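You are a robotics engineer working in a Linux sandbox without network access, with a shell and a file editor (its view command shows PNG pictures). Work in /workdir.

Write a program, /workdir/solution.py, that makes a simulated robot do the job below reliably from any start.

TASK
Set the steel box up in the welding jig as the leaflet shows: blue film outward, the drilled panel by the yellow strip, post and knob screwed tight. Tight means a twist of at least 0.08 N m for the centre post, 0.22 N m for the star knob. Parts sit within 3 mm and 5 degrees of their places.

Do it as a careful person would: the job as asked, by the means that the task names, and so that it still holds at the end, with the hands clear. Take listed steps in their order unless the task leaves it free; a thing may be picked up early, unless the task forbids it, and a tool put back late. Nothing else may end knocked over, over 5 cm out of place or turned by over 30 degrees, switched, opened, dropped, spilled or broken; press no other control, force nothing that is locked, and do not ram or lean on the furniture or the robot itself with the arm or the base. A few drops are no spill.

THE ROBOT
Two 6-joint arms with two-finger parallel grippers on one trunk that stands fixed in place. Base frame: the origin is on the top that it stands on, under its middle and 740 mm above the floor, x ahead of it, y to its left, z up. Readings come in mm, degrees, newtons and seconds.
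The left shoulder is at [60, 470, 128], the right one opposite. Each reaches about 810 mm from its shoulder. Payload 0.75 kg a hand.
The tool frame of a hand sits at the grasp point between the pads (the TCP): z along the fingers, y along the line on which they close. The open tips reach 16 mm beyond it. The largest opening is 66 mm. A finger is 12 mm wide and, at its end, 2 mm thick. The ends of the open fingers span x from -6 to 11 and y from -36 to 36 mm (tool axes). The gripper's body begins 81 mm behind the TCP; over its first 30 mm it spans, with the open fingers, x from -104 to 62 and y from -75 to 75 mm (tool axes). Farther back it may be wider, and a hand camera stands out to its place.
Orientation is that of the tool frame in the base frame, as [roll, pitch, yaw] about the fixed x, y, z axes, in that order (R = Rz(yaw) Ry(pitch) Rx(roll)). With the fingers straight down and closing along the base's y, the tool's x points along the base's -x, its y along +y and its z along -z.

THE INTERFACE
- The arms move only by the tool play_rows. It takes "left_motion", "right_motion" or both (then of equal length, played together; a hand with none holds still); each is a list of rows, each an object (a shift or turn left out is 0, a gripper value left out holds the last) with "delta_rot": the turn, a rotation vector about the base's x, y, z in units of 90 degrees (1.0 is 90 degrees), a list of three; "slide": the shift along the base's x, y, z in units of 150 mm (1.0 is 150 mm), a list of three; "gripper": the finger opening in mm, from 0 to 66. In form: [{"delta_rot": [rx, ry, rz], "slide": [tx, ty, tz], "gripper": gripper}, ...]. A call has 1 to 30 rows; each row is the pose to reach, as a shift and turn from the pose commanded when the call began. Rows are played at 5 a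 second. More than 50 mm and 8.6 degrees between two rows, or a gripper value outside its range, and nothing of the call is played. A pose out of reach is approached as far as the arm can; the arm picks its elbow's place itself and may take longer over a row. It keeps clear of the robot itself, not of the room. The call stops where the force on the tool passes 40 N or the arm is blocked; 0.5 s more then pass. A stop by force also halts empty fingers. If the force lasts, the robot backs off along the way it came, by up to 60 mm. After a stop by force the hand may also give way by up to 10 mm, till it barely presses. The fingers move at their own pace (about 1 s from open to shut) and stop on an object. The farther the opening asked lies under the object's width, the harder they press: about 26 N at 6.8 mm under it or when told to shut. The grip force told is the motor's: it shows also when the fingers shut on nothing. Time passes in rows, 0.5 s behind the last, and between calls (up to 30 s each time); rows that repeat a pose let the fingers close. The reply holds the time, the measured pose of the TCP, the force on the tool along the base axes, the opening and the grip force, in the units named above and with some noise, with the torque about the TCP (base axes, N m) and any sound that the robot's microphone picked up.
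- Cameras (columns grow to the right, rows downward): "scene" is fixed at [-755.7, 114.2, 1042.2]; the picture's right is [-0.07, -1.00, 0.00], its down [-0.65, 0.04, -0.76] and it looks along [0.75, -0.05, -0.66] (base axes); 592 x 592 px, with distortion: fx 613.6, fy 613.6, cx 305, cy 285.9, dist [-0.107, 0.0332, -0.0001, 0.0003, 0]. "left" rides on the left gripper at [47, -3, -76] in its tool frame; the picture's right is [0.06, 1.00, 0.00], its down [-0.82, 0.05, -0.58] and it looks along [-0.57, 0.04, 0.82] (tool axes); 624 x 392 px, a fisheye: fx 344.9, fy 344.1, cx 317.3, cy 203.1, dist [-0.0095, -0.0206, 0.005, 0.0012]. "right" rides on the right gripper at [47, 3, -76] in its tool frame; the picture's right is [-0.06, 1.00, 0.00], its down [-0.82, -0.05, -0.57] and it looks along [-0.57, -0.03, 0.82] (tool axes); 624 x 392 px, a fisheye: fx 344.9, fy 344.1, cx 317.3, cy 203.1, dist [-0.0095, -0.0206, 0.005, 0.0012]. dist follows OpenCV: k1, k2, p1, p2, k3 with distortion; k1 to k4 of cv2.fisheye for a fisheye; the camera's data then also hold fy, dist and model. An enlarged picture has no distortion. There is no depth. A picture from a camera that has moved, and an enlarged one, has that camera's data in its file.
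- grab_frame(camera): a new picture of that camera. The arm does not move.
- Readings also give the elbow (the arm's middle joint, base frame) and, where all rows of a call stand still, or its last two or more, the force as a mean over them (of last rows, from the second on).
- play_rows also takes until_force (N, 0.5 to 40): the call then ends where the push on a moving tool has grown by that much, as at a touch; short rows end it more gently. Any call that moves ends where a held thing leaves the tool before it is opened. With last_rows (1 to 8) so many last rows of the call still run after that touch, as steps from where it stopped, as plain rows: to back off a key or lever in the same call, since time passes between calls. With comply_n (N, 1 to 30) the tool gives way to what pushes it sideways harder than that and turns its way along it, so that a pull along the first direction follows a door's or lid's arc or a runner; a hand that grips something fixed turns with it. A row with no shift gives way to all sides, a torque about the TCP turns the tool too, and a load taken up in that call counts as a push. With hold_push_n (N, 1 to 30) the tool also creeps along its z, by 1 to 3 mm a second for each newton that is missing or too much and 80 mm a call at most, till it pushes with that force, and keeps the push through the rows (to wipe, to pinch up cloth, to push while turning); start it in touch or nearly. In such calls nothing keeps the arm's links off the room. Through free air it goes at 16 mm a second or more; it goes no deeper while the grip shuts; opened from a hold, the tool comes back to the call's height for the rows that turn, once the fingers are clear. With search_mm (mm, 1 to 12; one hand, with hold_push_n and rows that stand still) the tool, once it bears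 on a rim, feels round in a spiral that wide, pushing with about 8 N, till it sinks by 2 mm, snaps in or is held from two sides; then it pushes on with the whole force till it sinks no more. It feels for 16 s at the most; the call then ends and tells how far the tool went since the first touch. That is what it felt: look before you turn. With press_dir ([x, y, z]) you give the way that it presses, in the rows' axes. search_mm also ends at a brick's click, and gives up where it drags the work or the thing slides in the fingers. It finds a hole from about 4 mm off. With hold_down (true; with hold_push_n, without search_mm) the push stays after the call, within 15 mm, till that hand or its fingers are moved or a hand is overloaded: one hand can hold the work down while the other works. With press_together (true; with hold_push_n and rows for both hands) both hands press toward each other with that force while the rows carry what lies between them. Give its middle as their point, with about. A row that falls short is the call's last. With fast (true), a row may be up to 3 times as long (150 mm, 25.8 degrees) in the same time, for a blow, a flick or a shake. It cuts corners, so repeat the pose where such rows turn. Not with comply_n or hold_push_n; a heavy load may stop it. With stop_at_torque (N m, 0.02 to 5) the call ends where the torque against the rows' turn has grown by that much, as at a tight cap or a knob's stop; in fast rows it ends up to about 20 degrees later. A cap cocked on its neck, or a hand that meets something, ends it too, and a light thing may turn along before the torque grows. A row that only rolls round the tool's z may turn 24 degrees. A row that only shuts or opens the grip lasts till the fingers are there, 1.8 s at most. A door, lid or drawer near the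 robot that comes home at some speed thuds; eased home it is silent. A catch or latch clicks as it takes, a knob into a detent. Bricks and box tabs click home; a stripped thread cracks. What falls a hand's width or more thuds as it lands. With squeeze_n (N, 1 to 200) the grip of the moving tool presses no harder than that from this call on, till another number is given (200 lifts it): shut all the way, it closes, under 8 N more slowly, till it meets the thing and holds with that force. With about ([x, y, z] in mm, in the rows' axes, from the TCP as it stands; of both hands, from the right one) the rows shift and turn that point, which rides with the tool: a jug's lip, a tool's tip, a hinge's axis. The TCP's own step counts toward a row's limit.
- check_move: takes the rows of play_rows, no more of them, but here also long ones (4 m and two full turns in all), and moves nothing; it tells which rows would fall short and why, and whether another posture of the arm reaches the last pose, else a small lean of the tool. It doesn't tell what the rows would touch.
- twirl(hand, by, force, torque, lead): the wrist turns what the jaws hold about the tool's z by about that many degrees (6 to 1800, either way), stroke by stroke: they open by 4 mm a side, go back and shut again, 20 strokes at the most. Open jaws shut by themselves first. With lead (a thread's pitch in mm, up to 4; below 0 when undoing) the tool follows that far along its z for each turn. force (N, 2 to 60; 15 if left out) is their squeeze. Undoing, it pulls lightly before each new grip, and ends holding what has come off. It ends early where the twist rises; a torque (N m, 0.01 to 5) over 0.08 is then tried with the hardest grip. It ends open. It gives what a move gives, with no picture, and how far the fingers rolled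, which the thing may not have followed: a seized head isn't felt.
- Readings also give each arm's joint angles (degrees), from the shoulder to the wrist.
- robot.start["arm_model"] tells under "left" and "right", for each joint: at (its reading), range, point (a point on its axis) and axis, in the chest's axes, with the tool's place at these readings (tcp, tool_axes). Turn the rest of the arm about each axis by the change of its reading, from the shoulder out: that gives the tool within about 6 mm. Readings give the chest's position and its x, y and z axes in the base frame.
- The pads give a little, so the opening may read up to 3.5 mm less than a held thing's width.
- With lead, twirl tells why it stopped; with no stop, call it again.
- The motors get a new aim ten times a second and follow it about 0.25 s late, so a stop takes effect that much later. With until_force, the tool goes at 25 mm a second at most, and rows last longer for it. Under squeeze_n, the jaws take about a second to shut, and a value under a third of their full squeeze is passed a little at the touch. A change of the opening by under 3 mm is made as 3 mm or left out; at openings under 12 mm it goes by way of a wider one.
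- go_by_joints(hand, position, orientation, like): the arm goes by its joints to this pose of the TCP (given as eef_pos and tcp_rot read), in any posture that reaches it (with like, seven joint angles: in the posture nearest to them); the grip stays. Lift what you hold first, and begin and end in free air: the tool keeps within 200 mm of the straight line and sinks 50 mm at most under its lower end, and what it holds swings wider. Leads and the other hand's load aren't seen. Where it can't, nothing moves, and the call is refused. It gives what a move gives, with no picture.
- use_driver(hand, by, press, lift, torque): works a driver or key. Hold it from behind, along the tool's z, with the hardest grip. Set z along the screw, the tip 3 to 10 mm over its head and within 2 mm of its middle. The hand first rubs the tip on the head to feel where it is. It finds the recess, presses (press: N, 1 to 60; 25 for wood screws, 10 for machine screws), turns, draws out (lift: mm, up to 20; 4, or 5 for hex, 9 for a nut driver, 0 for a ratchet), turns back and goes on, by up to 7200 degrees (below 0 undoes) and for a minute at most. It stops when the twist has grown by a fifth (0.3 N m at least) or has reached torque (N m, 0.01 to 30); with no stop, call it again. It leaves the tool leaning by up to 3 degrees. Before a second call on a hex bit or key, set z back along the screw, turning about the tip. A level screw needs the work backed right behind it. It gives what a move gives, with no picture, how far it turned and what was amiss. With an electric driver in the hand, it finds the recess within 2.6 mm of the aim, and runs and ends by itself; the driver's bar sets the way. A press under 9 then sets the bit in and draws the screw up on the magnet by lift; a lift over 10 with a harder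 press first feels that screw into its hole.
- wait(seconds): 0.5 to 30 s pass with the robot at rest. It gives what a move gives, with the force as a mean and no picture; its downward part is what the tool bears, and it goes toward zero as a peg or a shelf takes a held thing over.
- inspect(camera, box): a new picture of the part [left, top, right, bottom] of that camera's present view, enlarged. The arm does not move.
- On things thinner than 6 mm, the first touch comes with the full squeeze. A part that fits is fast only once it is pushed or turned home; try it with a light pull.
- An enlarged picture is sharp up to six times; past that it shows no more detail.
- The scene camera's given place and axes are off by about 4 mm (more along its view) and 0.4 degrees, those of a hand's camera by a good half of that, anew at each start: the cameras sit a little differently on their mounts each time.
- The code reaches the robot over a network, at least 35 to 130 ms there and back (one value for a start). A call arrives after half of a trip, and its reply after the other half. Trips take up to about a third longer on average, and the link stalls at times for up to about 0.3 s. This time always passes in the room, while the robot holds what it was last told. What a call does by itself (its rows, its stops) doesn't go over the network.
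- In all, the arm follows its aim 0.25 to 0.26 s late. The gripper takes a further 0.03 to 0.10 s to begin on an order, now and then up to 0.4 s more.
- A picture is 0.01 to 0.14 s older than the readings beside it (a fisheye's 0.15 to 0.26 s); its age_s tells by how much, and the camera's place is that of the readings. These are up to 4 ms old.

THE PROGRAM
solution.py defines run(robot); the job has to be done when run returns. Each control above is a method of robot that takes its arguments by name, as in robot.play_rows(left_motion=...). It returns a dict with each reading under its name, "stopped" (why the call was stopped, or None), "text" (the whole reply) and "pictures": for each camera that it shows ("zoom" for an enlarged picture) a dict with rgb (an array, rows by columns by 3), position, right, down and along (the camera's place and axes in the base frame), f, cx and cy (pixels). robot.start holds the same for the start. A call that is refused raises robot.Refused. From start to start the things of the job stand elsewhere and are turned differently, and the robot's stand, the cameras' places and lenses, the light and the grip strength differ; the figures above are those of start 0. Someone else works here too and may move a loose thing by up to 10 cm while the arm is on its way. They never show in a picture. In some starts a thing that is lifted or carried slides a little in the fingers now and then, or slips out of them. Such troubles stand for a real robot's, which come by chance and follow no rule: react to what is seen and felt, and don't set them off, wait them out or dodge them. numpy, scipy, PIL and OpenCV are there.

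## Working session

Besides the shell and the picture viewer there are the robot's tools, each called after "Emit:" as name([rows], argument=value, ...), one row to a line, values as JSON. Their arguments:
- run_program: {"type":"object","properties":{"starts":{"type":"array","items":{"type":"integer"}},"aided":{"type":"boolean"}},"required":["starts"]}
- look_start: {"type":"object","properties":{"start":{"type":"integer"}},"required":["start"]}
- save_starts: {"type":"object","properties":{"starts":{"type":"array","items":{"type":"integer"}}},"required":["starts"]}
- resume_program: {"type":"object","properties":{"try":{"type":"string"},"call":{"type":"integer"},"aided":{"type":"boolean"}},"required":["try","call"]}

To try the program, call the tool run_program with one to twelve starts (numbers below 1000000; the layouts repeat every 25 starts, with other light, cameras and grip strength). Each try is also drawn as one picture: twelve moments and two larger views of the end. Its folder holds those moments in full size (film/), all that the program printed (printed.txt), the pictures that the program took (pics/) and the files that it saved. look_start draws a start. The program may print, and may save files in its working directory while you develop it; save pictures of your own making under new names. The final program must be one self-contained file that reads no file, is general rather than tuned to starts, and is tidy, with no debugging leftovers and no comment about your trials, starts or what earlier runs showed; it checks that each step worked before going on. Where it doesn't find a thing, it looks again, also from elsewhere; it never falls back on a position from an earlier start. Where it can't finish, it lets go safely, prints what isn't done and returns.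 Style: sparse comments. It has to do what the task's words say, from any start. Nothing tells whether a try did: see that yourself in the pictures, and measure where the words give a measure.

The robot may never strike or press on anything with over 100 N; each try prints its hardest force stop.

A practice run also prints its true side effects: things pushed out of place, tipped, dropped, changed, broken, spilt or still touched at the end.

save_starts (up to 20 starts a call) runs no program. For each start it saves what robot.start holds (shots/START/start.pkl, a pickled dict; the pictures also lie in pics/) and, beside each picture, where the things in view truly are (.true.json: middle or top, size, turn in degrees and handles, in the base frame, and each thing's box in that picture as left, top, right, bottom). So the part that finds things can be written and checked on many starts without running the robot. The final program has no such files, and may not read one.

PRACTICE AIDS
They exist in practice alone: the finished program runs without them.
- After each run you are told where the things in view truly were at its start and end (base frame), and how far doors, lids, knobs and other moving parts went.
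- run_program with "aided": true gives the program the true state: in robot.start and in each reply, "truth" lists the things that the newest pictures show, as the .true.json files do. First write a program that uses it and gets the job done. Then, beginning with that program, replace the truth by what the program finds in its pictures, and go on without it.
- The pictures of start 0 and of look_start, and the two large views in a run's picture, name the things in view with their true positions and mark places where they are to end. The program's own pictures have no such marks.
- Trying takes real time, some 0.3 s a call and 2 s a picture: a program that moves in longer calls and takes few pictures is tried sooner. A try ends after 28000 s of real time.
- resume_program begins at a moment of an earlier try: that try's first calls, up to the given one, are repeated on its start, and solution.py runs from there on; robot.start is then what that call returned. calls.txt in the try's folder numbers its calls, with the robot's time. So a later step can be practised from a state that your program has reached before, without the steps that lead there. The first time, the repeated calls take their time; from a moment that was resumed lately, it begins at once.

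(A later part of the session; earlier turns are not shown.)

```bash
cd /workdir; cat src/i_world.py; cat t90.py; cat t91.py
```

```text
def loft(sections, step):
    """Points on the skin of a body given as rectangles (z, x0, x1, y0, y1), with its first end."""
    points = []
    for a, b in zip(sections, sections[1:]):
        for z, x0, x1, y0, y1 in np.linspace(a, b, 1 + math.ceil(abs(a[0] - b[0]) / step)):
            x, y = np.meshgrid(np.linspace(x0, x1, 1 + math.ceil((x1 - x0) / step)),
                               np.linspace(y0, y1, 1 + math.ceil((y1 - y0) / step)))
            skin = np.ones(x.shape, bool)
            skin[1:-1, 1:-1] = not points
            points.append(np.stack([x[skin], y[skin], 0 * x[skin] + z], 1))
    return np.vstack(points)


def with_radius(P, r):
    return np.hstack([P, np.full((len(P), 1), r)])


FINGER = np.vstack([loft([(16, -3, 7.2, 0, 2), (-2, -9, 13, 1.5, 10)], 4.5),
                    loft([(-7, -11, 15, 2, 12.5), (-38, -22, 26, 4, 27), (-66, -20, 22, 5, 27)], 9)])
PALM = np.vstack([loft([(-73, -27, 27, -78, 78), (-105, -30, 30, -78, 78)], 10),
                  loft([(-115, -30, 30, -30, 30), (-170, -35, 35, -35, 35)], 18),
                  loft([(-81, -104, -55, -24, 24), (-135, -104, -55, -24, 24)], 12),
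                  loft([(-105, -45, -35, -15, 15), (-135, -45, -35, -15, 15)], 10),
                  loft([(-71, 48, 55, -12, 12), (-83, 39, 63, -12, 12), (-98, 30, 52, -12, 12)], 8)])
CORNERS = PALM[ConvexHull(PALM).vertices]
NIMBLE = 5.0


@functools.lru_cache(64)
def hand_points(opening, give=0.0):
    """Balls that make up the hand; the fingers may come nearer to things than the rest."""
    finger = FINGER + Y * opening / 2
    return np.vstack([with_radius(np.vstack([finger, finger * (1, -1, 1)]), -NIMBLE), with_radius(PALM, -give)])


class World:
    """What is known to stand on the table."""

    def __init__(self, shoulder):
        self.shoulder = shoulder
        trunk, feet, (x, y) = Shape(), Shape(), shoulder[:2]
        trunk.drums += [(0, 0, 50, 0, 110), (0, 0, 28, 0, 1100)]
        feet.drums += [(x, side * y, r, 0, height) for side in (1, -1) for r, height in ((105, 25), (62, 150))]
        self.trunk, self.feet = Thing("trunk", trunk, T=np.eye(4)), Thing("feet", feet, T=np.eye(4))
        self.jig, self.leaflet = Thing("jig", make_jig()), Thing("leaflet", make_leaflet())
        self.rack, self.board = Thing("panel rack", make_rack()), Thing("peg board", make_board(), "tan")
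        self.post, self.cover, self.knob = new_post(), new_cover(), new_knob()
        self.ring = new_disc("purge ring", "ochre", 0.1, 21, 10.45, 14)
        self.washer = new_disc("washer", "white", 0.02, 15, 5.85, 10)
        self.blocks = [new_block() for _ in range(4)]
        self.drilled, self.plain = new_panel("drilled panel", 75, True), new_panel("long panel", 75)
        self.short = [new_panel("short panel", 50) for _ in range(2)]
        self.panels = [self.drilled, self.plain] + self.short
        self.parts = [self.post, self.ring, *self.blocks, *self.panels, self.cover, self.washer, self.knob]
        self.ground = [vec(x, y), vec(x, -y)]

    def known(self, *skip):
        things = [self.trunk, self.jig, self.leaflet, self.rack, self.board] + self.parts
        return [t for t in things if t.T is not None and t not in skip]

    def stack(self, base):
        """The jig or the rack, with the parts in it."""
        return [base] + [p for p in self.parts if p.base is base]

    def group(self, base):
        return Group([(t.shape, inv(base.T) @ t.T) for t in self.stack(base)])

    def move(self, base, T):
        D = T @ inv(base.T)
        for thing in self.stack(base):
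            thing.T = D @ thing.T

    def rebase(self, T):
        """Change over to the frame in which the jig has this pose; each arm reckons in one of its own."""
        D = T @ inv(self.jig.T)
        for thing in [self.trunk, self.jig, self.leaflet, self.rack, self.board] + self.parts:
            thing.T, thing.last = (None if U is None else D @ U for U in (thing.T, thing.last))

    def lose(self, thing):
        thing.last, thing.T, thing.base, thing.relaid = thing.T, None, None, False

    def free_slots(self):
        taken = [apply(inv(self.rack.T), p.centre)[0] for p in self.stack(self.rack)[1:]]
        return [pose((x, 0, 10), rz(90)) for x in RACK_SLOTS if all(abs(x - t) > 20 for t in taken)]

    def obstacles(self, *skip):
        return Obstacles(self.known(*skip), self.feet)

    def surroundings(self, part):
        """Everything, with the table at the height at which a part is seen to lie on it."""
        low = part.lowest(part.T)
        return Obstacles(self.known(), self.feet, max(low, -4) * (low < 2.5))

    def screens(self, *skip):
        return [(t.shape, t.T) for t in self.known(*skip) + [self.feet]]

    def tops(self, thing):
        """What a thing may come to lie on, with the heights."""
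        tops = [(self.board, 12.0), (self.jig, FEET + PLATE)]
        if self.cover.base:
            tops.append((self.cover, FEET + PLATE + 77))
        return [(base, top) for base, top in tops if base.T is not None and base is not thing]

    def levels(self, spot, thing):
        """The heights of what a thing near this spot may lie on."""
        levels = [0.0]
        for base, top in self.tops(thing):
            beyond = (np.abs(apply(inv(base.T), spot)) - base.skin.max(0))[:2].max()
            levels = levels * int(beyond > -25) + [top] * int(beyond < 15)
        return levels

    def bare_spots(self, part):
        """Places with room between things that were seen on the table, the handiest first."""
        table, obstacles = cv2.convexHull(np.float32(self.ground)), self.obstacles(part)
        options, spots = [], []
        for distance, bearing in itertools.product(range(270, 601, 30), range(-82, 41, 4)):
            spot = self.shoulder * (1, 1, 0) + rz(bearing) @ X * distance
            room = obstacles.distance(vec(*spot[:2], 15, 0.7 * part.radius)[None], table=False, limit=110)
            if room > 12 and cv2.pointPolygonTest(table, (float(spot[0]), float(spot[1])), True) > 0:
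                options.append((abs(distance - 390) / 5 + max(0, -45 - bearing) - room, spot))
        for _, spot in sorted(options, key=lambda o: o[0]):
            spots += [spot] * all(norm(spot - other) > 80 for other in spots)
        return spots


class Obstacles:
    def __init__(self, things, feet, table=0.0):
        self.table = table
        frames, halves, rounds = [], [], []
        for thing in things + [feet]:
            for T, half, is_round in thing.shape.solids:
                frames.append(thing.T @ T)
                halves.append(half)
                rounds.append(is_round)
        frames = np.array(frames)
        self.R, self.centre = frames[:, :3, :3], frames[:, :3, 3]
        self.half, self.round = np.array(halves), np.array(rounds)
        self.extent = (np.abs(self.R) @ self.half[..., None])[..., 0]
        self.foreign = np.arange(len(frames)) < len(frames) - len(feet.shape.drums)

    def distance(self, balls, table=True, among=True, limit=40.0):
        """The least gap between the balls and anything else, up to a limit."""
        P, r = balls[:, :3], balls[:, 3]
        least = min(limit, float((P[:, 2] - r).min()) - self.table) if table else limit
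        reach = self.extent + limit + r.max()
        near = ((self.centre - reach < P.max(0)) & (self.centre + reach > P.min(0))).all(1) & among
        for k in np.flatnonzero(near):
            close = (np.abs(P - self.centre[k]) < reach[k]).all(1)
            if close.any():
                Q = np.abs((P[close] - self.centre[k]) @ self.R[k])
                if self.round[k]:
                    Q = np.stack([np.hypot(Q[:, 0], Q[:, 1]), 0 * Q[:, 0], Q[:, 2]], 1)
                Q -= self.half[k]
                d = np.linalg.norm(np.maximum(Q, 0), axis=1) + np.minimum(Q.max(1), 0)
                least = min(least, float((d - r[close]).min()))
        return least

    def around(self, T, balls, **options):
        return self.distance(np.hstack([apply(T, balls[:, :3]), balls[:, 3:]]), **options)

    def around_arm(self, q, shoulder):
        points = chain(q, shoulder)[0]
        links = [with_radius(np.linspace(points[1], points[2], 9)[2:], 42),
                 with_radius(np.linspace(points[2], points[3], 9), 48)]
        return self.distance(np.vstack(links), among=self.foreign)


def raised(T, height, shoulder):
    """The pose at least so high, drawn in where the arm is too short for it."""
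    T = shifted(T, Z * max(0.0, height - T[2, 3]))
    w = T[:3, 3] - HAND * T[:3, 2] - shoulder
    room = math.sqrt(max(585 ** 2 - w[2] ** 2, 0))
    return shifted(T, -unit(w * (1, 1, 0)) * max(0.0, norm(w[:2]) - room))


def route(arm, obstacles, start, end, balls, margin=14.0, escapes=2):
    """Corners in joint space of a free way between two postures, or None. It also keeps over any low stray thing."""
    def clearance(q):
        T = arm.model.tool(q, arm.load)
        lowest = apply(T, balls[:, :3])[:, 2].min()
        return vec(obstacles.around(T, balls), obstacles.around_arm(q, arm.shoulder), lowest - 28)

    def passable(a, b, widening=4):
        n = math.ceil(max(np.abs(b - a) * (0.55, 0.55, 0.45, 0.25, 0.25, 0.15)))
        first, last = clearance(a) - 1, clearance(b) - 1
        for s in np.random.default_rng(0).permutation(np.linspace(0, 1, n + 2)[1:-1]):
            needed = np.minimum(first + widening * n * s, last + widening * n * (1 - s)).clip(max=margin)
            if (clearance(a + (b - a) * s) < needed).any():
                return False
        return True

    def escape(q):
        T = forward(q, arm.shoulder)
        directions = [-T[:3, 2]] + [rz(a) @ X + Z / 2 for a in range(0, 360, 45)]
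        near = [backward(shifted(T, 35 * d), arm.shoulder) for d in directions]
        near = [p for p in near if arm.slack(p) > 0 and passable(q, p, 0)]
        return max(near, key=lambda p: clearance(p).min(), default=q)

    def over(q, height):
        return backward(raised(forward(q, arm.shoulder), height, arm.shoulder), arm.shoulder)

    def hub(q, height):
        middle = backward(pose(arm.afield(0, 320) + Z * height, downward(0)), arm.shoulder)
        return vec(q[0], *middle[1:5], q[5])

    ways = [[]]
    for height in (110, 140, 175, 215, 260, 330):
        a, b = over(start, height), over(end, height)
        ways += [[b], [a], [a, b]]
    for height in (215, 260, 330):
        a, b = over(start, height), over(end, height)
        ways += [[a, hub(start, height), b], [a, hub(end, height), b], [a, hub(start, height), hub(end, height), b],
                 [hub(start, height), hub(end, height)]]
    for way in ways:
        if all(arm.slack(q) > min(1, arm.slack(start), arm.slack(end)) - 0.5 for q in way):
            corners = [start] + [q for q in way if min(norm(q - start), norm(q - end)) > 0.01] + [end]
            if all(clearance(q).min() >= margin for q in corners[1:-1]) and all(map(passable, corners, corners[1:])):
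                return corners[1:]
    if not escapes:
        return None
    a, b = (escape(q) if clearance(q)[:2].min() < 25 else q for q in (start, end))
    way = route(arm, obstacles, a, b, balls, margin, escapes - 1)
    return way and [a] + way + [end]
import glob,re,numpy as np
rows=[]
for d in sorted(glob.glob('runs/04[1-9]_start*')+glob.glob('runs/05*_start*')):
    try: s=open(d+'/say.txt').read().splitlines()
    except Exception: continue
    post=[l for l in s if 'TRUTH centre post' in l or 'HELD centre post' in l]
    c=None; acc=None
    for l in s:
        m=re.match(r'\s+(TRUTH|HELD) (.*) \[(\S+) (\S+) (\S+)\] y(\S+) t(\S+)',l)
        if m:
            p=np.array([float(m[3]),float(m[4])])
            if 'post' in m[2] and m[1]=='TRUTH' and 73<float(m[5])<82:
                k=np.round((p-(314.8,251.1))/35.36); c=k*35.36+(314.8,251.1)
            if m[1]=='HELD': held=(p,float(m[6]))
        if ' gripped ' in l: acc=[]; done=False
        m=re.search(r'in hand (\w+) panel (\S+) (\d+) \[(.*)\]',l)
        if m and acc is not None: acc.append((m[1],float(m[2]),int(m[3]),[float(x) for x in m[4].split()]))
        if 'at gate 23' in l and acc and not done and c is not None:
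            done=True
            a=np.radians(held[1]); off=(held[0]-c)@(np.cos(a),np.sin(a))
            rows.append((d[5:],acc[0][0],off,acc))
import pickle; pickle.dump(rows,open('/tmp/rows.pkl','wb'))
for kind in ('drilled','long','short'):
    R=[r for r in rows if r[1]==kind]
    off=np.array([r[2] for r in R]); first=np.array([r[3][0][3] for r in R]); cnt=np.array([r[3][0][2] for r in R])
    print(kind,len(R),'off rms %.2f'%np.sqrt((off**2).mean()),'first dev rms',np.sqrt((first**2).mean(0)).round(2),'median abs',np.median(abs(first),0),'count pct',np.percentile(cnt,[0,5,25,50,100]))
    for r in R:
        if abs(r[2])>1.7 or abs(r[3][0][3][0])>2.2 or r[3][0][2]<120: print('  ',r[0],'%.1f'%r[2],[(a[1],a[2],a[3][0],a[3][2],a[3][4]) for a in r[3]])
from dev import *
ims=[]
for d in ['051_start128','051_start120','051_start122','049_start104','043_start52','041_start86']:
    f=sorted(glob.glob('runs/%s/pics/*scene.png'%d))[1 if 0 else 0]
    v=View(loadpic(f)); print(d,f,v.T[:3,3])
    s=Shape(6); s.rod(0,0,20,100,1100)
    ims.append(over(v,[(s,np.eye(4))],size=420))
grid(ims,3,'/tmp/a.png')
```

```bash
cd /workdir; cat src/c_shape.py src/e_fit.py; cat dev.py
```

```text
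def radial(radii):
    a = np.arange(len(radii)) * 2 * np.pi / len(radii)
    return radii[:, None] * np.stack([np.cos(a), np.sin(a)], 1)


class Shape:
    """Sampled edges and solid pieces of a part, in its own frame."""

    def __init__(self, step=2.5, is_round=False):
        self.step, self.round = step, is_round
        self.edges = np.zeros((0, 13))
        self.walls, self.boxes, self.slabs, self.drums = [], [], [], []

    def add(self, P, along, n1, n2, hollow):
        cols = [np.broadcast_to(v, P.shape) for v in (P, along, n1, n2)]
        self.edges = np.vstack([self.edges, np.hstack(cols + [np.full((len(P), 1), hollow)])])

    def line(self, a, b, n1, n2=None, hollow=False):
        a, b = vec(*a), vec(*b)
        n = max(1, round(norm(b - a) / self.step))
        self.add(a + np.outer((np.arange(n) + 0.5) / n, b - a), unit(b - a), n1, n1 if n2 is None else n2, hollow)

    def circle(self, c, r, face=Z, side=0, hollow=False):
        n = max(10, round(2 * np.pi * r / self.step))
        u = X if abs(face[0]) < 0.5 else Y
        a = np.arange(n) * 2 * np.pi / n
        out = np.outer(np.cos(a), u) + np.outer(np.sin(a), np.cross(face, u))
        self.add(vec(*c) + r * out, np.cross(face, out), face, out * side if side else face, hollow)

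    def loop(self, outline, level, axes=(X, Y, Z)):
        """A figure drawn on a face."""
        P = np.array(outline, float) @ np.array(axes[:2]) + axes[2] * level
        for a, b in zip(P, np.roll(P, -1, 0)):
            self.line(a, b, axes[2])

    def prism(self, outline, lo, hi, axes=(X, Y, Z), ends=(True, True)):
        """An anticlockwise outline drawn out along the third axis."""
        P = np.array(outline, float) @ np.array(axes[:2])
        w = axes[2]
        sides = unit(np.roll(P, -1, 0) - P)
        normals = np.cross(sides, w)
        for i, p in enumerate(P):
            bend = np.cross(sides[i - 1], sides[i]) @ w
            if abs(bend) > 0.5:
                self.line(p + w * lo, p + w * hi, normals[i - 1], normals[i], bend < 0)
            for level, n, wanted in zip((lo, hi), (-w, w), ends):
                if wanted:
                    self.line(p + w * level, P[(i + 1) % len(P)] + w * level, n, normals[i])

    def box(self, lo, hi, foot=True):
        self.prism([(lo[0], lo[1]), (hi[0], lo[1]), (hi[0], hi[1]), (lo[0], hi[1])], lo[2], hi[2], ends=(foot, True))
        self.boxes.append((vec(*lo), vec(*hi)))

    def rod(self, x, y, r, lo, hi, ends=(True, True)):
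        self.walls.append((radial(np.full(48, r)) + (x, y), lo, hi))
        self.drums.append((x, y, r, lo, hi))
        for level, n, wanted in zip((lo, hi), (-Z, Z), ends):
            if wanted:
                self.circle((x, y, level), r, n, 1)

    def solids(self):
        """Each solid piece's pose, half sizes and whether it is round."""
        return ([(pose((lo + hi) / 2), (hi - lo) / 2, False) for lo, hi in self.boxes]
                + [(T, half, False) for T, half in self.slabs]
                + [(pose((x, y, (lo + hi) / 2)), vec(r, r, (hi - lo) / 2), True) for x, y, r, lo, hi in self.drums])

    def bounds(self):
        """A ball round the solid pieces."""
        centre = np.mean([T[:3, 3] for T, _, _ in self.solids] or [0 * Z], 0)
        return centre, max([norm(T[:3, 3] - centre) + norm(half) for T, half, _ in self.solids], default=0)

    def skin(self, step):
        """Points on the faces of the solid pieces."""
        points = []
        for T, half, is_round in self.solids:
            grid = np.stack(np.meshgrid(*[np.linspace(-1, 1, 1 + math.ceil(2 * h / step)) for h in half]), -1)
            P = grid[np.abs(grid).max(-1) > 0.999]
            if is_round:
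                P[:, :2] = unit(P[:, :2]) * np.abs(P[:, :2]).max(1, keepdims=True)
            points.append(apply(T, P * half))
        return np.vstack(points)

    def hides(self, P, eye, grow=-0.25):
        """Which of the points the solid pieces hide from the eye."""
        hidden = np.zeros(len(P), bool)
        centre, radius = self.bounds
        if not (np.linalg.norm(np.cross(unit(P - eye), centre - eye), axis=1) < radius + 2 * grow).any():
            return hidden
        for T, half, is_round in self.solids:
            Q, D, half = (P - T[:3, 3]) @ T[:3, :3], (eye - P) @ T[:3, :3], half + grow
            D[np.abs(D) < 1e-6] = 1e-6
            a, b = (-half - Q) / D, (half - Q) / D
            if is_round:
                flat = (D[:, :2] ** 2).sum(1)
                mid = -(Q * D)[:, :2].sum(1) / flat
                span = np.sqrt(np.maximum(mid ** 2 - ((Q[:, :2] ** 2).sum(1) - half[0] ** 2) / flat, 0))
                a[:, :2], b[:, :2] = (mid - span)[:, None], (mid + span)[:, None]
            hidden |= np.maximum(np.minimum(a, b).max(1), 0) < np.minimum(np.maximum(a, b).min(1), 1)
        return hidden

    def seen_from(self, eye):
        """Visible edge points and their directions."""
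        E = self.edges
        to_eye = unit(eye - E[:, :3])
        a, b = (to_eye * E[:, 6:9]).sum(1), (to_eye * E[:, 9:12]).sum(1)
        keep = np.where(E[:, 12] > 0, np.minimum(a, b) > 0.1, np.maximum(a, b) > 0.03)
        P, D = [E[keep, :3]], [E[keep, 3:6]]
        for ring, lo, hi in self.walls:
            ahead = np.roll(ring, -1, 0)
            along, to_eye = ahead - np.roll(ring, 1, 0), eye[:2] - ring
            facing = along[:, 0] * to_eye[:, 1] - along[:, 1] * to_eye[:, 0]
            after = np.roll(facing, -1)
            n = max(1, round((hi - lo) / self.step))
            for k in np.flatnonzero(facing * after < 0):
                p = ring[k] + (ahead[k] - ring[k]) * facing[k] / (facing[k] - after[k])
                P.append(vec(*p, lo) + np.outer((np.arange(n) + 0.5) * (hi - lo) / n, Z))
                D.append(np.tile(Z, (n, 1)))
        P, D = np.vstack(P), np.vstack(D)
        keep = ~self.hides(P, eye)
        return P[keep], D[keep]


def sample(image, uv):
    flat = uv.reshape(-1, 2).astype(np.float32)
    pad = -len(flat) % 1024
    grid = np.vstack([flat, np.zeros((pad, 2), np.float32)]).reshape(-1, 1024, 2)
    out = cv2.remap(image, grid, None, cv2.INTER_LINEAR, borderMode=cv2.BORDER_REPLICATE)
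    return out.reshape((-1,) + image.shape[2:])[:len(flat)].reshape(uv.shape[:-1] + image.shape[2:])


def screened(P, eye, others, grow):
    hidden = np.zeros(len(P), bool)
    for shape, T in others:
        hidden |= shape.hides(apply(inv(T), P), apply(inv(T), eye), grow)
    return hidden


class Group:
    """Shapes that keep their poses to one another."""

    round = False

    def __init__(self, members):
        self.members = members

    def seen_from(self, eye):
        points, directions = [], []
        for k, (shape, T) in enumerate(self.members):
            P, D = shape.seen_from(apply(inv(T), eye))
            P = apply(T, P)
            keep = ~screened(P, eye, self.members[:k] + self.members[k + 1:], 0.5)
            points.append(P[keep])
            directions.append(D[keep] @ T[:3, :3].T)
        return np.vstack(points), np.vstack(directions)


def outline(view, shape, T, others=()):
    """Edge points of a shape that the picture can show: model points, pixels and their normals."""
    eye = view.T[:3, 3]
    P, D = shape.seen_from(apply(inv(T), eye))
    W = apply(T, P)
    uv = view.project(W)
    along = view.project(apply(T, P + 0.2 * D)) - uv
    keep = view.inside(uv, 3) & ((W - eye) @ view.T[:3, 2] > 5)
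    keep &= np.linalg.norm(along, axis=1) > 0.04 * view.f[0] / np.linalg.norm(W - eye, axis=1)
    keep[keep] = view.past_fingers(W[keep], uv[keep])
    keep[keep] = ~screened(W[keep], eye, [*others, *view.screens], 1.2)
    along = unit(along[keep])
    return P[keep], uv[keep], np.stack([-along[:, 1], along[:, 0]], 1)


def edge_offsets(view, uv, normals, reach):
    """Up to three edges across each point: offsets in pixels and strengths."""
    t = np.arange(-reach - 1.5, reach + 1.51, 0.5)
    along = np.stack([normals[:, 1], -normals[:, 0]], 1)
    grid = uv[:, None] + t[None, :, None] * normals[:, None]
    profile = sum(sample(view.lab, grid + k * along[:, None]) for k in (-1.2, 0, 1.2)) / 3
    g = np.linalg.norm(profile[:, 4:] - profile[:, :-4], axis=2) / 2
    a, b, c = g[:, :-2], g[:, 1:-1], g[:, 2:]
    peak = np.where((b > a) & (b >= c) & (b > 0.3 * g.max(1, keepdims=True)), b, 0)
    where = t[3:-3] + 0.25 * (a - c) / np.minimum(a - 2 * b + c, -1e-6)
    best = np.argsort(-peak, 1)[:, :3]
    return np.take_along_axis(where, best, 1), np.take_along_axis(peak, best, 1)


def nudged(T, x):
    return T @ pose(x[:3], rot(x[3:]))


def deviation(T, ref):
    D = inv(ref) @ T
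    return np.concatenate([D[:3, 3], rotvec(D[:3, :3])])


class Fit:
    def __init__(self, T, share=0.0, count=0, info=None):
        self.T, self.share, self.count = T, share, count
        self.info = np.zeros((6, 6)) if info is None else info
        self.score = count * (2 - 1 / share) if share else -1e6


def refine(views, shape, T, sigma, reaches=(6, 3, 2), others=(), frame=None, prior=None):
    """Fit a shape's edges to pictures; sigma is how far it may stray, in mm and degrees of a frame on it."""
    prior = T if prior is None else prior
    F = np.eye(4) if frame is None else inv(prior) @ frame
    A = np.kron(np.eye(2), F[:3, :3].T)
    A[:3, 3:] = F[:3, :3].T @ np.radians(np.cross(np.eye(3), F[:3, 3])).T
    stiff = A.T @ np.diag(1 / np.square(np.array(sigma, float))) @ A
    stiff[5, 5] += 1e4 * shape.round
    fit = Fit(T)
    for reach in reaches:
        found = []
        for view in views:
            P, uv, normals = outline(view, shape, T, others)
            if len(P):
                found.append((view, P, uv, normals) + edge_offsets(view, uv, normals, reach))
        if sum(len(f[1]) for f in found) < 8:
            return Fit(T)
        for width in (1.0, 0.7, 0.5, 0.4):
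            width = max(1.1, width * reach)
            info, pull, good, total = np.zeros((6, 6)), np.zeros(6), 0, 0
            for view, P, uv, normals, offsets, strength in found:
                now = view.project(apply(T, P))
                slope = np.stack([((view.project(apply(T, P + 0.05 * e)) - now) * normals).sum(1) / 0.05
                                  for e in np.eye(3)], 1)
                J = np.hstack([slope, np.cross(P, slope) * np.pi / 180])
                miss = offsets - ((now - uv) * normals).sum(1)[:, None]
                trust = np.clip((strength - view.grain) / (3 * view.grain), 0, 1)
                weight = trust * np.maximum(1 - (miss / (1.5 * width)) ** 2, 0) ** 2
                pick = np.arange(len(P)), weight.argmax(1)
                w, miss = weight[pick], miss[pick]
                info += J.T @ (J * w[:, None])
                pull += J.T @ (w * miss)
                near = max(1.1, 0.3 * view.f[0] / norm(T[:3, 3] - view.T[:3, 3]))
                good += int(((w > 0.1) & (np.abs(miss) < near)).sum())
                total += len(P)
            T = nudged(T, np.linalg.solve(info + stiff, pull - stiff @ deviation(T, prior)))
            fit = Fit(T, good / total, good, info)
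    return fit


def edge_scores(view, uv, normals, blur):
    """How well the picture's edges run along the given ones; the last but one axis is averaged."""
    t = sample(view.tensor(blur), uv)
    nx, ny = normals[..., 0], normals[..., 1]
    return (t[..., 0] * (nx * nx - ny * ny) + t[..., 1] * 2 * nx * ny).mean(-1)


def best_shift(view, shape, T, reach, others=(), blur=1.5):
    """The shift in the picture at which the shape's edges match best: (score, from, to)."""
    _, uv, normals = outline(view, shape, T, others)
    if len(uv) < 8:
        return -1.0, view.c, view.c
    thin = slice(None, None, 1 + len(uv) // 250)
    steps = np.arange(-reach, reach + 0.1, blur)
    shifts = np.stack(np.meshgrid(steps, steps), -1).reshape(-1, 2)
    scores = edge_scores(view, uv[thin] + shifts[:, None], normals[thin], blur)
    k = int(scores.argmax())
    return float(scores[k]), uv.mean(0), uv.mean(0) + shifts[k]


def search(view, shape, T, reach, yaws=(0,), others=(), about=None):
    """For each turn about the vertical, the best level shift within reach: (score, pose), best first."""
    scale = view.f[0] / norm(T[:3, 3] - view.T[:3, 3])
    blur = min((1.2, 1.8, 2.7, 4, 6), key=lambda b: abs(b - reach * scale / 14))
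    steps = np.arange(-reach, reach + 0.01, blur / scale)
    shifts = np.stack(np.meshgrid(steps, steps), -1).reshape(-1, 2)
    found = []
    for yaw in yaws:
        U = turned(T, rz(yaw), about)
        P, uv, normals = outline(view, shape, U, others)
        if len(P) >= 12:
            thin = slice(None, None, 1 + len(P) // 200)
            W = apply(U, P[thin])
            slope = np.stack([view.project(W + e) - uv[thin] for e in (X, Y)])
            scores = edge_scores(view, uv[thin] + np.tensordot(shifts, slope, 1), normals[thin], blur)
            k = int(scores.argmax())
            found.append((float(scores[k]), shifted(U, vec(*shifts[k], 0))))
    return sorted(found, key=lambda f: -f[0])


def swing(view, T, start, end):
    """The pose turned about the camera, so that one pixel goes to another."""
    a, b = view.rays(np.array([start, end])) @ view.T[:3, :3].T
    return turned(T, between(a, b), view.T[:3, 3])


def likeliest(tries, count):
    return [T for _, T in sorted(tries, key=lambda t: -t[0])[:count]]


def best(fits):
    return max(fits, key=lambda f: f.score, default=Fit(np.eye(4)))
import glob,json,pickle,sys,os
from PIL import Image
for _f in sorted(glob.glob('/workdir/src/[a-y]_*.py')): exec(compile(open(_f).read(),_f,'exec'))
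np.set_printoptions(precision=2,suppress=True,linewidth=200)
def loadpic(f):
    d=json.load(open(f.replace('.png','.json'))); d['rgb']=np.array(Image.open(f).convert('RGB')); return d
def save(f,im): Image.fromarray(im).save(f)
def draw(view,items,scale=1,others=()):
    im=cv2.resize(view.rgb,None,fx=scale,fy=scale,interpolation=cv2.INTER_CUBIC)
    cs,_=cv2.findContours((~view.free).astype(np.uint8),cv2.RETR_LIST,cv2.CHAIN_APPROX_SIMPLE)
    cv2.drawContours(im,[(c*scale).astype(np.int32) for c in cs],-1,(0,120,255),1)
    for it in items:
        sh,T=it[:2]; col=it[2] if len(it)>2 else (0,255,0)
        _,uv,n=outline(view,sh,T,others)
        for u in uv:
            x,y=np.round((u+0.5)*scale-0.5).astype(int); im[max(y,0):y+1+(scale>1),max(x,0):x+1+(scale>1)]=col
    return im
def grid(ims,cols,f):
    h=max(i.shape[0] for i in ims);w=max(i.shape[1] for i in ims); rows=(len(ims)+cols-1)//cols
    W=np.zeros((h*rows,w*cols,3),np.uint8)
    for k,i in enumerate(ims): W[h*(k//cols):h*(k//cols)+i.shape[0],w*(k%cols):w*(k%cols)+i.shape[1]]=i
    save(f,W)
def bundle(build,p,obs,free,iters=4,reach=2.5,sigma=(20,20,20,5,5,5),damp=2.0):
    p=dict(p)
    for it in range(iters):
        sh=build(p); alt=[build({**p,k:p[k]+1e-3}) for k in free]
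        H=np.eye(len(free))*damp; g=np.zeros(len(free)); shares=[]
        for o in obs:
            v,T=o[:2]; oth=o[2] if len(o)>2 else ()
            f=refine([v],sh,T,sigma,(3,2),oth); T=o[1]=f.T; shares.append(f.share)
            P,uv,n=outline(v,sh,T,oth)
            if len(P)<10: continue
            off,st=edge_offsets(v,uv,n,reach)
            w=np.clip((st-v.grain)/(3*v.grain),0,1)*np.maximum(1-(off/(reach*1.1))**2,0)**2; k=w.argmax(1); i=np.arange(len(P)); w=w[i,k]; off=off[i,k]
            sl=np.stack([((v.project(apply(T,P+0.05*e))-uv)*n).sum(1)/0.05 for e in np.eye(3)],1); Jp=np.hstack([sl,np.cross(P,sl)*np.pi/180])
            cols=[]
            for a in alt:
                P2,uv2,_=outline(v,a,T,oth)
                if len(P2)!=len(P) or np.abs(P2-P).max()>0.05:
                    j=((P[:,None]-P2[None])**2).sum(2).argmin(1); ok=np.abs(P2[j]-P).max(1)<0.05
                    cols.append(((uv2[j]-uv)*n).sum(1)/1e-3*ok)
                else: cols.append(((uv2-uv)*n).sum(1)/1e-3)
            Jk=np.stack(cols,1); A=Jp.T@(Jp*w[:,None])+np.diag(1/np.square(sigma)); B=Jp.T@(Jk*w[:,None]); Ai=np.linalg.inv(A)
            H+=Jk.T@(Jk*w[:,None])-B.T@Ai@B; g+=Jk.T@(w*off)-B.T@Ai@(Jp.T@(w*off))
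        d=np.linalg.solve(H,g)
        for k,x in zip(free,d): p[k]+=x
        print(it,round(np.mean(shares),3),{k:round(float(p[k]),2) for k in free})
    return p
def qof(r,side='left'):
    j=r[side+'_joint angles']; g=-1 if side=='left' else 1
    return vec(g*j[0],j[1]+CRANK,j[3]-CRANK,g*j[4],j[5],g*j[6])
def mkview(e):
    T=e['T']; v=View(dict(rgb=cv2.imdecode(e['rgb'],1),position=T[:3,3],right=T[:3,0],down=T[:3,1],along=T[:3,2],f=e['f'][0],fy=e['f'][1],cx=e['c'][0],cy=e['c'][1],dist=e['dist'],model='fisheye' if e['fisheye'] else ''))
    v.q,v.tool,v.given,v.opening,v.tag,v.t,v.e=e['q'],e['tool'],e['given'],e['opening'],e['tag'],e['t'],e; v.mask_fingers(v.tool,v.opening+1.2*(e['load']>0)); return v
def loadlog(d): return pickle.load(open(f'/workdir/runs/{d}/log.pkl','rb'))
def views(L,tag=""): return [mkview(e) for e in L['log'] if e['kind']=='view' and e['tag'].startswith(tag)]
def recal(L,vs):
    m=Calibration(vec(60,470,128)); m.x=L['x']; m.mount=L['mount']
    for v in vs:
        v.tool=m.tool(v.q,v.e['load']); v.T=v.tool@m.camera(v.given); v.mask_fingers(v.tool,v.opening)
    return vs
def over(view,items,size=400,others=(),box=None):
    x0,y0,w,h=box or (0,0,view.w,view.h); k=size/w
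    im=cv2.resize(np.ascontiguousarray(view.rgb[y0:y0+h,x0:x0+w]),None,fx=k,fy=k,interpolation=cv2.INTER_AREA if k<1 else cv2.INTER_CUBIC)
    for it in items:
        _,uv,n=outline(view,it[0],it[1],others)
        for u in uv: cv2.circle(im,tuple(int(a) for a in ((u-(x0,y0)+.5)*k-.5)*8),5,it[2] if len(it)>2 else (0,255,0),-1,cv2.LINE_AA,3)
    return im

def recal(L,vs):
    if 'newx' not in L:
        m=Calibration(vec(60,470,128)); m.mount=L['mount']; m.origin=shifted(L['jig'],Z*(FEET-L['jig'][2,3])); m.x=L['x'].copy(); m.x[30:]=0
        if L['jig'][2,3]<1:
            jig=make_jig()
            for v in views(L,'calib')[3:]+views(L,'survey'):
                f=refine([v],jig,L['jig'],LOOSE,(8,6,4,3,2))
                if f.share>.68 and f.count>150: m.learn(v.q,0,v,f)
        L['newx']=m
    m=L['newx']
    for v in vs:
        v.tool=m.tool(v.q,v.e['load']); v.T=v.tool@m.camera(v.given); v.mask_fingers(v.tool,v.opening)
    return vs

def say(*a,**k): pass
def keep(*a,**k): pass
import types
def world_at(L,e,key='after'):
    w=World(vec(60,470,128))
    for t,T in zip([w.jig,w.leaflet,w.rack,w.board]+w.parts,e.get(key) or e['before']): t.T=T
    return w
def getview(L,n):
    e=[e for e in L['log'] if e['kind']=='view'][n]
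    if e['tool'] is not None: return mkview(e)
    T=e['T']; v=View(dict(rgb=cv2.imdecode(e['rgb'],1),position=T[:3,3],right=T[:3,0],down=T[:3,1],along=T[:3,2],f=e['f'][0],fy=e['f'][1],cx=e['c'][0],cy=e['c'][1],dist=e['dist'])); v.e=e; return v
def showviews(d,ns,size=624,cols=2,plain=False,box=None):
    L=loadlog(d); ims=[]
    for n in ns:
        v=getview(L,n); w=world_at(L,v.e); bx=box or (0,0,v.w,v.h); k=size/bx[2]
        im=over(v,[],size,box=bx)
        if not plain:
          for t in w.known(w.trunk):
            _,uv,_=outline(v,t.shape,t.T,w.screens(t))
            for u in uv[::2]: cv2.circle(im,tuple(int(a) for a in ((u-bx[:2]+.5)*k-.5)*8),4,(0,255,0) if isinstance(t,Part) else (255,0,255),-1,cv2.LINE_AA,3)
        cv2.putText(im,str(n),(4,16),0,.55,(255,255,0),2); ims.append(im)
    grid(ims,cols,'/tmp/a.png')
TAG=['']
def goodbad(v,shape,T,size,box,others=()):
    im=over(v,[],size,box=box); k=size/box[2]
    P,uv,n=outline(v,shape,T,others); off,st=edge_offsets(v,uv,n,2)
    near=max(1.1,0.3*v.f[0]/norm(T[:3,3]-v.T[:3,3]))
    ok=((np.abs(off)<near)&(st>v.grain*1.5)).any(1)
    for u,g in zip(uv,ok): cv2.circle(im,tuple(int(a) for a in ((u-box[:2]+.5)*k-.5)*8),12,(0,255,0) if g else (0,200,255),-1,cv2.LINE_AA,3)
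    return im
def heldview(d,n):
    L=loadlog(d); v=getview(L,n); w=world_at(L,v.e); return v,w,w.parts[v.e['held']]
def wrap(a, period=360.0): return (a + period / 2) % period - period / 2
```

```bash
cd /workdir; cat src/l_hands.py; cat src/m_job.py
```

```text
class Handler(Scout):
    """Takes parts and sets them down."""

    PROBES = ((0, 0), (0, 0), (0, 0.9), (0, -0.9), (1.2, 0), (-1.2, 0))

    def __init__(self, robot, side, world=None):
        super().__init__(robot, side, world)
        self.planner = Planner(self.arm, self.world)
        self.width, self.clear, self.misses, self.bound_for = 0.0, 0.0, 0, None

    @property
    def tip(self):
        """The foot of the held part in the tool's frame."""
        return inv(self.G)[:3, 3]

    def approach(self, part, seats):
        """Stand off a part, with a plan to take it for the first of these seats that it can be brought to."""
        arm, planner = self.arm, self.planner
        turns, looks = [0, 70], 0
        for _ in range(24):
            if part.T is None:
                self.seek(part)
            plan = next(filter(None, (planner.choose(part, seat) for seat in seats())), None)
            if plan is None and turns:
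                self.look_closely(part, turns.pop(0))
                continue
            if plan is None:
                self.world.lose(part)
                raise OutOfReach("the %s cannot be taken where it lies" % part.name)
            T = part.T @ plan.G
            say('plan', part, 'cost %.1f width %d opening %d lean %d' % (plan.cost, plan.grip.width, plan.opening, lean(T)), 'BOLD %.1f' % plan.grip.cost if plan.seat.manner is BOLD else '', arm.joints(T))  #dev
            if not self.go(planner.standoff(T), plan.opening, [T]):
                planner.shun(T)
                continue
            if self.review(arm.look(), part) and (gap(part.T @ plan.G, T) < vec(8 + looks, 5 + 2 * looks)).all():
                around = self.world.surroundings(part)
                cost, opening = planner.taking(part, part.T @ plan.G, plan.grip.width, around, plan.seat.manner)
                if cost < math.inf:
                    return plan._replace(opening=opening)
            looks += 1
            if looks > 6:
                break
        raise Trouble("the %s is not where it was seen" % part.name)

    def close_in(self, part, G, opening):
        """Bring the open fingers round a part."""
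        arm, T = self.arm, part.T @ G
        arm.fix_aim()
        arm.line(backed(T, 24), grip=opening)
        arm.settle(backed(T, 22), Z * TIPS, (0.8, 0.8, 1.5, 1, 1, 1))
        free = all(arm.creep(backed(T, back), Z * TIPS, (0.5, 0.5, 0.5, 0.8, 0.8, 1)) for back in (10, 0))
        if free and arm.q[2] < 32 and part.radius < 30:
            # The outstretched arm strays by more than a small part allows.
            fit = polish(arm.look(), part, part.T, self.screens(part), (3, 3, 2, 0.3, 0.3, 3))
            say('between', fit.share, fit.count, deviation(fit.T @ G, T))  #dev
            part.T = fit.T if fit.share > 0.7 else part.T
            T = part.T @ G
        if free:
            arm.settle(T, Z * TIPS, (0.8, 0.8, 0.8, 1.2, 1.2, 1.2), 5)
        say('at grip', arm.miss(T, Z * TIPS))  #dev
        if norm(arm.miss(T, Z * TIPS)[:3]) > (4.5 if free else 2.5):
            raise Trouble("the fingers met something on their way to the %s" % part.name)

    def take(self, part, seats):
        arm = self.arm
        _, self.bound_for, grip, G, opening = self.approach(part, seats)
        self.planner.shun(part.T @ G, 1.5)
        self.close_in(part, G, opening)
        T = part.T @ G
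        part.T, G = T @ inv(grip.G), grip.G
        lift = self.planner.lift(part)
        self.width = arm.grip(0)
        say('gripped', self.width, arm.miss(T, Z * TIPS))  #dev
        if not grip.width - 4.5 < self.width < grip.width + grip.play:
            arm.grip(opening)
            raise Trouble("the %s was missed" % part.name)
        self.planner.shunned.pop()
        self.held, self.width, part.base = part, max(grip.width, self.width), None
        slid = inv(part.T @ G) @ arm.T
        self.G = G @ pose(slid[:3, 3] * (1, 0, 1), rot(rotvec(slid[:3, :3]) * Y))
        arm.load = part.mass
        T = arm.T
        self.clear = T[2, 3] + lift
        if not arm.line(shifted(T, Z * lift), 7):
            raise Trouble("the %s does not come free" % part.name)
        say('lifted', arm.miss(shifted(T, Z * lift), Z * TIPS), arm.opening)  #dev

    def destination(self, seats):
        """The first of these seats that the held part can be brought to, and the number of its pose."""
        obstacles = self.world.obstacles(self.held)
        for seat in seats:
            cost, k = self.planner.placing(self.held, self.G, self.width, seat, obstacles)
            if cost < math.inf:
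                return seat, k
        raise Trouble("the %s cannot be set down as it is held" % self.held.name)

    def sight(self, seat):
        """Measure where the seat is and how the part sits in the fingers."""
        views, afar = [self.arm.look()], self.held in self.world.panels and seat.base is self.world.jig
        if seat.base:
            self.anchor(views[0], seat.base)
        if afar and self.fit_in_hand(views + self.from_afar()):
            return
        if not self.fit_in_hand(views, FAINT if self.misses else 0.55) and seat.base:
            raise Trouble("the %s does not show in the fingers" % self.held.name)

    def lower(self, at, end):
        """Go down in short strokes to a height, or till the part bears on something; the height that was reached."""
        arm, tip = self.arm, self.tip
        height = -arm.miss(at(0), tip)[2]
        for _ in range(8):
            step = (height - end) / max(1, math.ceil((height - end) / 10))
            free = arm.creep(at(height - step), tip, (0.45, 0.45, 0.8, 0.5, 0.5, 25 / self.held.radius))
            height = -arm.miss(at(0), tip)[2]
            if not free or height < end + 2:
                break
        return height

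    def enter(self, seat, k, gate):
        """Thread the held part through a gate, feeling about for it if it catches."""
        arm, part = self.arm, self.held
        within = (0.4, 0.4, 1.2, 0.8, 0.8, min(0.8, 25 / part.radius))
        for aside in self.PROBES:
            def at(rise):
                return seat.over(k, rise, aside) @ self.G

            if gap(arm.T, at(gate + 3))[0] > 8:
                arm.line(at(gate + 5), 9)
            arm.settle(at(gate + 3), self.tip, within)
            self.sight(seat)
            arm.settle(at(gate + 3), self.tip, within)
            say('at gate', gate, aside, arm.miss(at(gate + 3), self.tip))  #dev
            height = self.lower(at, max(gate - 6, -1))
            if height < max(gate - 3, 1.5):
                return at, height
            arm.line(shifted(arm.T, Z * 6))
        raise Trouble("the %s does not go in" % part.name)

    def insert(self, seat, k):
        """Bring the held part into a seat."""
        arm, part = self.arm, self.held

        def at(rise, aside=0.0):
            return seat.over(k, rise, (0, aside)) @ self.G

        if not self.go(at(seat.hover, seat.bulge), beyond=[at(0)]):
            self.planner.shun(at(0))
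            raise Trouble("there is no way to the place of the %s" % part.name)
        self.clear = arm.T[2, 3]
        arm.fix_aim()
        self.sight(seat)
        if seat.bulge:
            arm.settle(at(74, seat.bulge), self.tip, (0.8, 0.8, 2, 1, 1, 1))
            arm.line(at(seat.gates[0] + 5, seat.bulge), 7)
        way, height = at, seat.hover
        for gate in seat.gates:
            way, height = self.enter(seat, k, gate)
        if height > 30 or not seat.gates:
            arm.line(way(9), 9)
            height = 9.0
        if height > 0.5:
            height = self.lower(way, -1 if seat.base else -3)
        if seat.base:
            if part not in (self.world.ring, self.world.washer):
                self.sight(seat)
            say('landed', round(height, 1), deviation(arm.T @ inv(self.G), seat.goal(k)))  #dev
            self.check_landing(seat, k)

    def check_landing(self, seat, k):
        """Make sure that the held part has gone home. If not, its tilt may tell which way to shift the next try."""
        part, landed = self.held, self.arm.T @ inv(self.G)
        far, turn = gap(landed, seat.goal(k))
        turn = turn if part.period >= 180 else angle(landed[:3, 2], Z)
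        home, trim = far < 3.5 and turn < 3.5, 0 * Z
        if part in self.world.panels:
            # An end that lies too far out rides high on a corner foot of the jig, or slips askew past it.
            off, rise = deviation(landed, seat.goal(k)), landed[2, 0] * part.skin[:, 0].max()
            askew = abs(off[0]) > 2 and abs(off[5]) > 1.1
            home = far < 6 and off[2] + abs(rise) < 6 and not askew
            trim = -np.clip(off[0] if askew else rise / 3, -1.1, 1.1) * seat.goal(k)[:3, 0]
        elif part is self.world.cover:
            # The higher lip rides on a panel.
            home = home and turn < 2.3
            trim = -1.3 * unit(landed[:3, 2] * (1, 1, 0))
        seat.trim = 0 * Z if home else 0.6 * seat.trim + trim
        if not home:
            raise Trouble("the %s does not go home" % part.name)

    def release(self):
        arm, part = self.arm, self.held
        part.T = arm.T @ inv(self.G)
        arm.grip(min(66, self.width + 10))
        self.held, arm.load = None, 0.0
        T = part.T @ self.G
        arm.line(backed(T, 20), 7)
        arm.line(self.planner.standoff(T))

    def recover(self):
        """After a mishap, get the hand clear and find out what became of the part in it."""
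        arm, part = self.arm, self.held
        if part and arm.grip(0) < self.width / 2.5:
            part.T = arm.T @ inv(self.G)
            self.world.lose(part)
            self.held, arm.load = None, 0.0
            arm.grip(min(66, self.width + 10))
        say('recover', arm.opening, bool(self.held))  #dev
        with contextlib.suppress(Trouble):
            if not self.held and arm.T[2, 3] < 170:
                arm.line(backed(arm.T, 20), 7)
            arm.line(raised(arm.T, self.clear if self.held else min(arm.T[2, 3] + 30, 200), arm.shoulder), 7)
        arm.fix_aim()
        if self.held:
            self.fit_in_hand([arm.look()])

    def withdraw(self):
        """Put down whatever is still held, and take the hand up and clear."""
        arm = self.arm
        with contextlib.suppress(Trouble):
            if self.held:
                self.insert(*self.destination(self.planner.stopovers(self.held)))
                self.release()
        with contextlib.suppress(Trouble):
            if self.held:
                arm.line(shifted(arm.T, -Z * self.held.lowest(arm.T @ inv(self.G))), 5, until_force=8)
        arm.grip(66 if arm.T[2, 3] > 160 else max(arm.opening, self.width + 10))
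        with contextlib.suppress(Trouble):
            arm.line(raised(arm.T, 260, arm.shoulder))


def spun(height, step=15):
    return [pose(Z * height, rz(a)) for a in range(0, 360, step)]


def block_pose(side):
    """Side 0 faces away from the yellow strip, side 2 lies along it."""
    R = rz(90 * side)
    return pose(R @ vec(0, PINS[1 - side % 2] - 9.55, PLATE), R)


def panel_pose(side):
    return block_pose(side) @ pose((0, -11.5, 5))


Thread = collections.namedtuple("Thread", "level turns torque hold width")


class Job(Handler):
    """The steps of the leaflet, done by the left arm."""

    def __init__(self, robot):
        super().__init__(robot, "left")
        self.helper = Handler(robot, "right", self.world)
        self.tight = []
        CELL[0] = self  #dev

    def sits(self, part, T, place):
        """Whether a pose is near enough to a place; a picture tells the height of a slender part poorly."""
        panel = part in self.world.panels
        weights = vec(1, 1, 0.5 if panel or part.period < 180 else 1)
        return norm(apply(T - place, part.middle) * weights) < 2.8 and angle(T[:3, 2], Z) < (2.2 if panel else 4)

    def locate(self, part, place):
        """A part's pose in the jig, near a place, or None. Where it seems amiss, a second picture decides."""
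        w, found, earlier = self.world, None, []
        for turn in (None, 60, -60):
            for view in [self.arm.look()] if turn is None else self.view_from_above(apply(w.jig.T, place[:3, 3]), turn):
                part.T, part.base, before = w.jig.T @ place, None, w.jig.T
                self.anchor(view, w.jig)
                for first in earlier:
                    first.T = w.jig.T @ inv(before) @ first.T
                views = earlier + [view] + (self.from_afar() if part.radius > 60 else [])
                fit = fit_near(views, part, w.jig.T @ place, self.screens(part))
                if fit.share > part.shows and fit.count > 25:
                    part.T, found = fit.T, inv(w.jig.T) @ fit.T
                    if earlier or self.sits(part, found, place):
                        return found
                    earlier = [view]
        if found is None:
            w.lose(part)
        else:
            part.T = w.jig.T @ found
        return found

    def seated(self, part, seat):
        """The pose of a seat in which a part is seen to have come to rest, or None."""
        jig = self.world.jig
        if part.T is None and part.last is None:
            return None
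        near = inv(jig.T) @ (part.last if part.T is None else part.T)
        place = min(seat.poses, key=lambda P: sum(gap(P, near)))
        if norm((place - near)[:2, 3]) > 12:
            return None
        T = self.locate(part, place)
        if T is None or not self.sits(part, T, place):
            say('TROUBLE not in place', part.name, loud=True)  #dev
            return None
        part.T, part.base = jig.T @ levelled(T, place[2, 3]), jig
        return place

    def convey(self, part, seat):
        """Bring a part to its seat or, if it cannot get there as it lies, to a place where it can be taken anew."""
        stopovers = functools.partial(self.planner.stopovers, part, seat)
        if not self.held:
            self.misses = 0
            self.take(part, lambda: itertools.chain([seat], stopovers(part.rest + (not part.relaid))))
        first = [s for s in (seat, self.bound_for) if self.misses < 3]
        target, k = self.destination(itertools.chain(first, stopovers()))
        self.insert(target, k)
        self.release()
        part.base, part.relaid = None if target is seat else target.base, target is not seat

    def fetch(self, part, seat):
        """Have the right arm bring a part into the left one's reach."""
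        w, helper, own = self.world, self.helper, self.world.jig.T
        stopovers = functools.partial(self.planner.stopovers, part, seat, bringer=helper.arm)
        self.park()
        CELL[0] = helper  #dev
        try:
            if not helper.arm.model.ready:
                helper.calibrate()
            w.rebase(helper.arm.model.jig())
            helper.take(part, stopovers)
            helper.insert(*helper.destination(itertools.chain([helper.bound_for], stopovers())))
            helper.release()
        except Trouble as mishap:
            say('TROUBLE helper', mishap, loud=True)  #dev
            helper.recover()
        helper.withdraw()
        helper.park()
        CELL[0] = self  #dev
        w.rebase(own)
        if part.T is not None:
            w.lose(part)

    def mount(self, parts, seat):
        """Get like parts into the poses of a seat."""
        waiting = list(parts)
        self.planner.shunned = []
        TAG[0] = parts[0].name  #dev
        for _ in range(9 + 3 * len(parts)):
            part = waiting[0]
            try:
                self.convey(part, seat)
            except Trouble as mishap:
                say('TROUBLE', mishap, loud=True)  #dev
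                self.misses += 1
                if not self.held:
                    waiting.append(waiting.pop(0))
                self.recover()
                if self.held:
                    continue
                if isinstance(mishap, OutOfReach) and norm(part.last[:3, 3] - self.helper.arm.shoulder) < 560:
                    self.fetch(part, seat)
            place = self.seated(part, seat)
            if place is not None:
                say('MOUNTED', part.name)  #dev
                waiting.remove(part)
                if not waiting:
                    return
                seat.poses = [P for P in seat.poses if P is not place]
            elif part.T is None and part.last is not None:
                self.take_stock(self.views_round(part.last[:3, 3]))
        raise Trouble("the %s cannot be brought to its place" % waiting[0].name)

    def wrench(self, most):
        """Turn on in small steps till the wrist bears the most torque, or for as far as the fingers may slip."""
        arm, twists, end = self.arm, [0.0, 0.0], self.arm.rolled + 41
        while arm.rolled < end and len(twists) < 14 and np.mean(twists[-2:]) < most:
            arm.roll(arm.rolled + (3 if max(twists) > 0.29 else 6))
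            twists.append(arm.mean_twist(2))
            say('wrench', arm.q[5], twists[-1], arm.opening, truth(self, self.TT))  #dev
        return float(max(np.mean(twists[-2:]), np.mean(twists[-5:])))

    def screw(self, part, thread):
        """Turn a part down its thread; the twist that the wrist bore at the end."""
        arm, jig = self.arm, self.world.jig
        axis = vec(*-arm.model.x[24:26], 0)
        TAG[0] = 'screw'; self.TT = part  #dev

        def over(rise, roll):
            T = pose(apply(jig.T, Z * (thread.level + thread.hold + rise)), downward(0))
            return T @ pose(R=rz(roll - arm.joints(T)[5])) @ pose(-axis)

        # The fingers meet the knob between its lobes.
        roll = -168 + (heading(over(0, -168)[:3, 1]) - heading(part.T[:3, 1])) % 60
        if not self.go(over(50, roll), thread.width + 24, [over(0, roll)]):
            raise Trouble("there is no way to the %s" % part.name)
        arm.settle(over(25, roll), axis, (0.8, 0.8, 1.5, 1, 1, 2))
        left, twist = 360 * thread.turns, 0.0
        for _ in range(2 * round(thread.turns) + 3):
            arm.settle(over(0, roll), axis, (0.45, 0.45, 1, 0.6, 0.6, 3))
            if arm.grip(0) < thread.width / 2:
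                raise Trouble("the %s is not on its thread" % part.name)
            free = left < 5 or arm.roll(min(125, roll + left), stop_at_torque=0.06 + thread.torque / 2)
            say('rolled', free, arm.q[5], arm.twist, arm.opening, arm.miss(over(0, arm.q[5]), axis), truth(self, part))  #dev
            if not free or roll + left <= 125:
                twist = self.wrench(thread.torque + 0.14)
            left -= arm.q[5] - roll
            arm.grip(thread.width + 14)
            say('opened', left, twist, truth(self, part))  #dev
            if twist > thread.torque + 0.14 or left < 0 and twist > 1.5 * thread.torque:
                break
            roll = -168 + (arm.q[5] + 168) % 60
            arm.roll(roll)
        arm.line(over(50, arm.q[5]), 9)
        arm.fix_aim()
        return twist

    def fasten(self, part, seat, thread):
        """Set a part on its thread and screw it tight."""
        jig, twist = self.world.jig, 0.0
        self.mount([part], seat)
        for _ in range(3):
            try:
                twist = self.screw(part, thread)
            except Trouble as mishap:
                say('TROUBLE', mishap, loud=True)  #dev
                self.recover()
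            T = self.locate(part, pose(Z * thread.level))
            if T is None:
                self.mount([part], seat)
                continue
            part.T, part.base = jig.T @ levelled(T, thread.level), jig
            if T[2, 3] < thread.level + 2.5 and twist > thread.torque + 0.02:
                say('TIGHT', part.name, twist, loud=True)  #dev
                self.tight.append(part)
                return
        raise Trouble("the %s cannot be screwed tight" % part.name)

    def assemble(self):
        w = self.world
        jig = w.jig
        TAG[0] = 'calib'  #dev
        self.helper.stand_aside()
        self.get_bearings()
        say('lost', [p.name for p in w.parts if p.T is None])  #dev
        self.fasten(w.post, Seat(jig, spun(PLATE + 4), (7,)), Thread(PLATE, turns=3, torque=0.08, hold=60, width=16))
        self.mount([w.ring], Seat(jig, spun(PLATE), (117, 72)))
        blocks = sorted(w.blocks, key=lambda b: 999 if b.T is None else heading(b.centre - self.arm.shoulder))
        self.mount(blocks, Seat(jig, [block_pose(side) for side in range(4)], (16,)))
        self.mount([w.drilled], Seat(jig, [panel_pose(2)], (23,)))
        self.mount([w.plain], Seat(jig, [panel_pose(0)], (23,)))
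        self.mount(w.short, Seat(jig, [panel_pose(1), panel_pose(3)], (23,), hover=92, bulge=3.5))
        self.mount([w.cover], Seat(jig, spun(PLATE + 67, 180), (42, 8)))
        self.mount([w.washer], Seat(jig, spun(PLATE + 97), (20,)))
        self.fasten(w.knob, Seat(jig, spun(PLATE + 114), (4,), steepest=3),
                    Thread(PLATE + 107, turns=6.25, torque=0.22, hold=29, width=40))

    def undone(self):
        w = self.world
        return (["set the %s in place" % part.name for part in w.parts if part.base is not w.jig]
                + ["tighten the %s" % part.name for part in (w.post, w.knob) if part not in self.tight])


def run(robot):
    job = Job(robot)
    try:
        job.assemble()
        say('DONE', loud=True)  #dev
    except Exception as trouble:
        if not isinstance(trouble, Trouble): traceback.print_exc(file=sys.stdout)  #dev
        print("Stopped because %s. Not done: %s." % (trouble, ", ".join(job.undone())))
    job.withdraw()
    dump()  #dev
```

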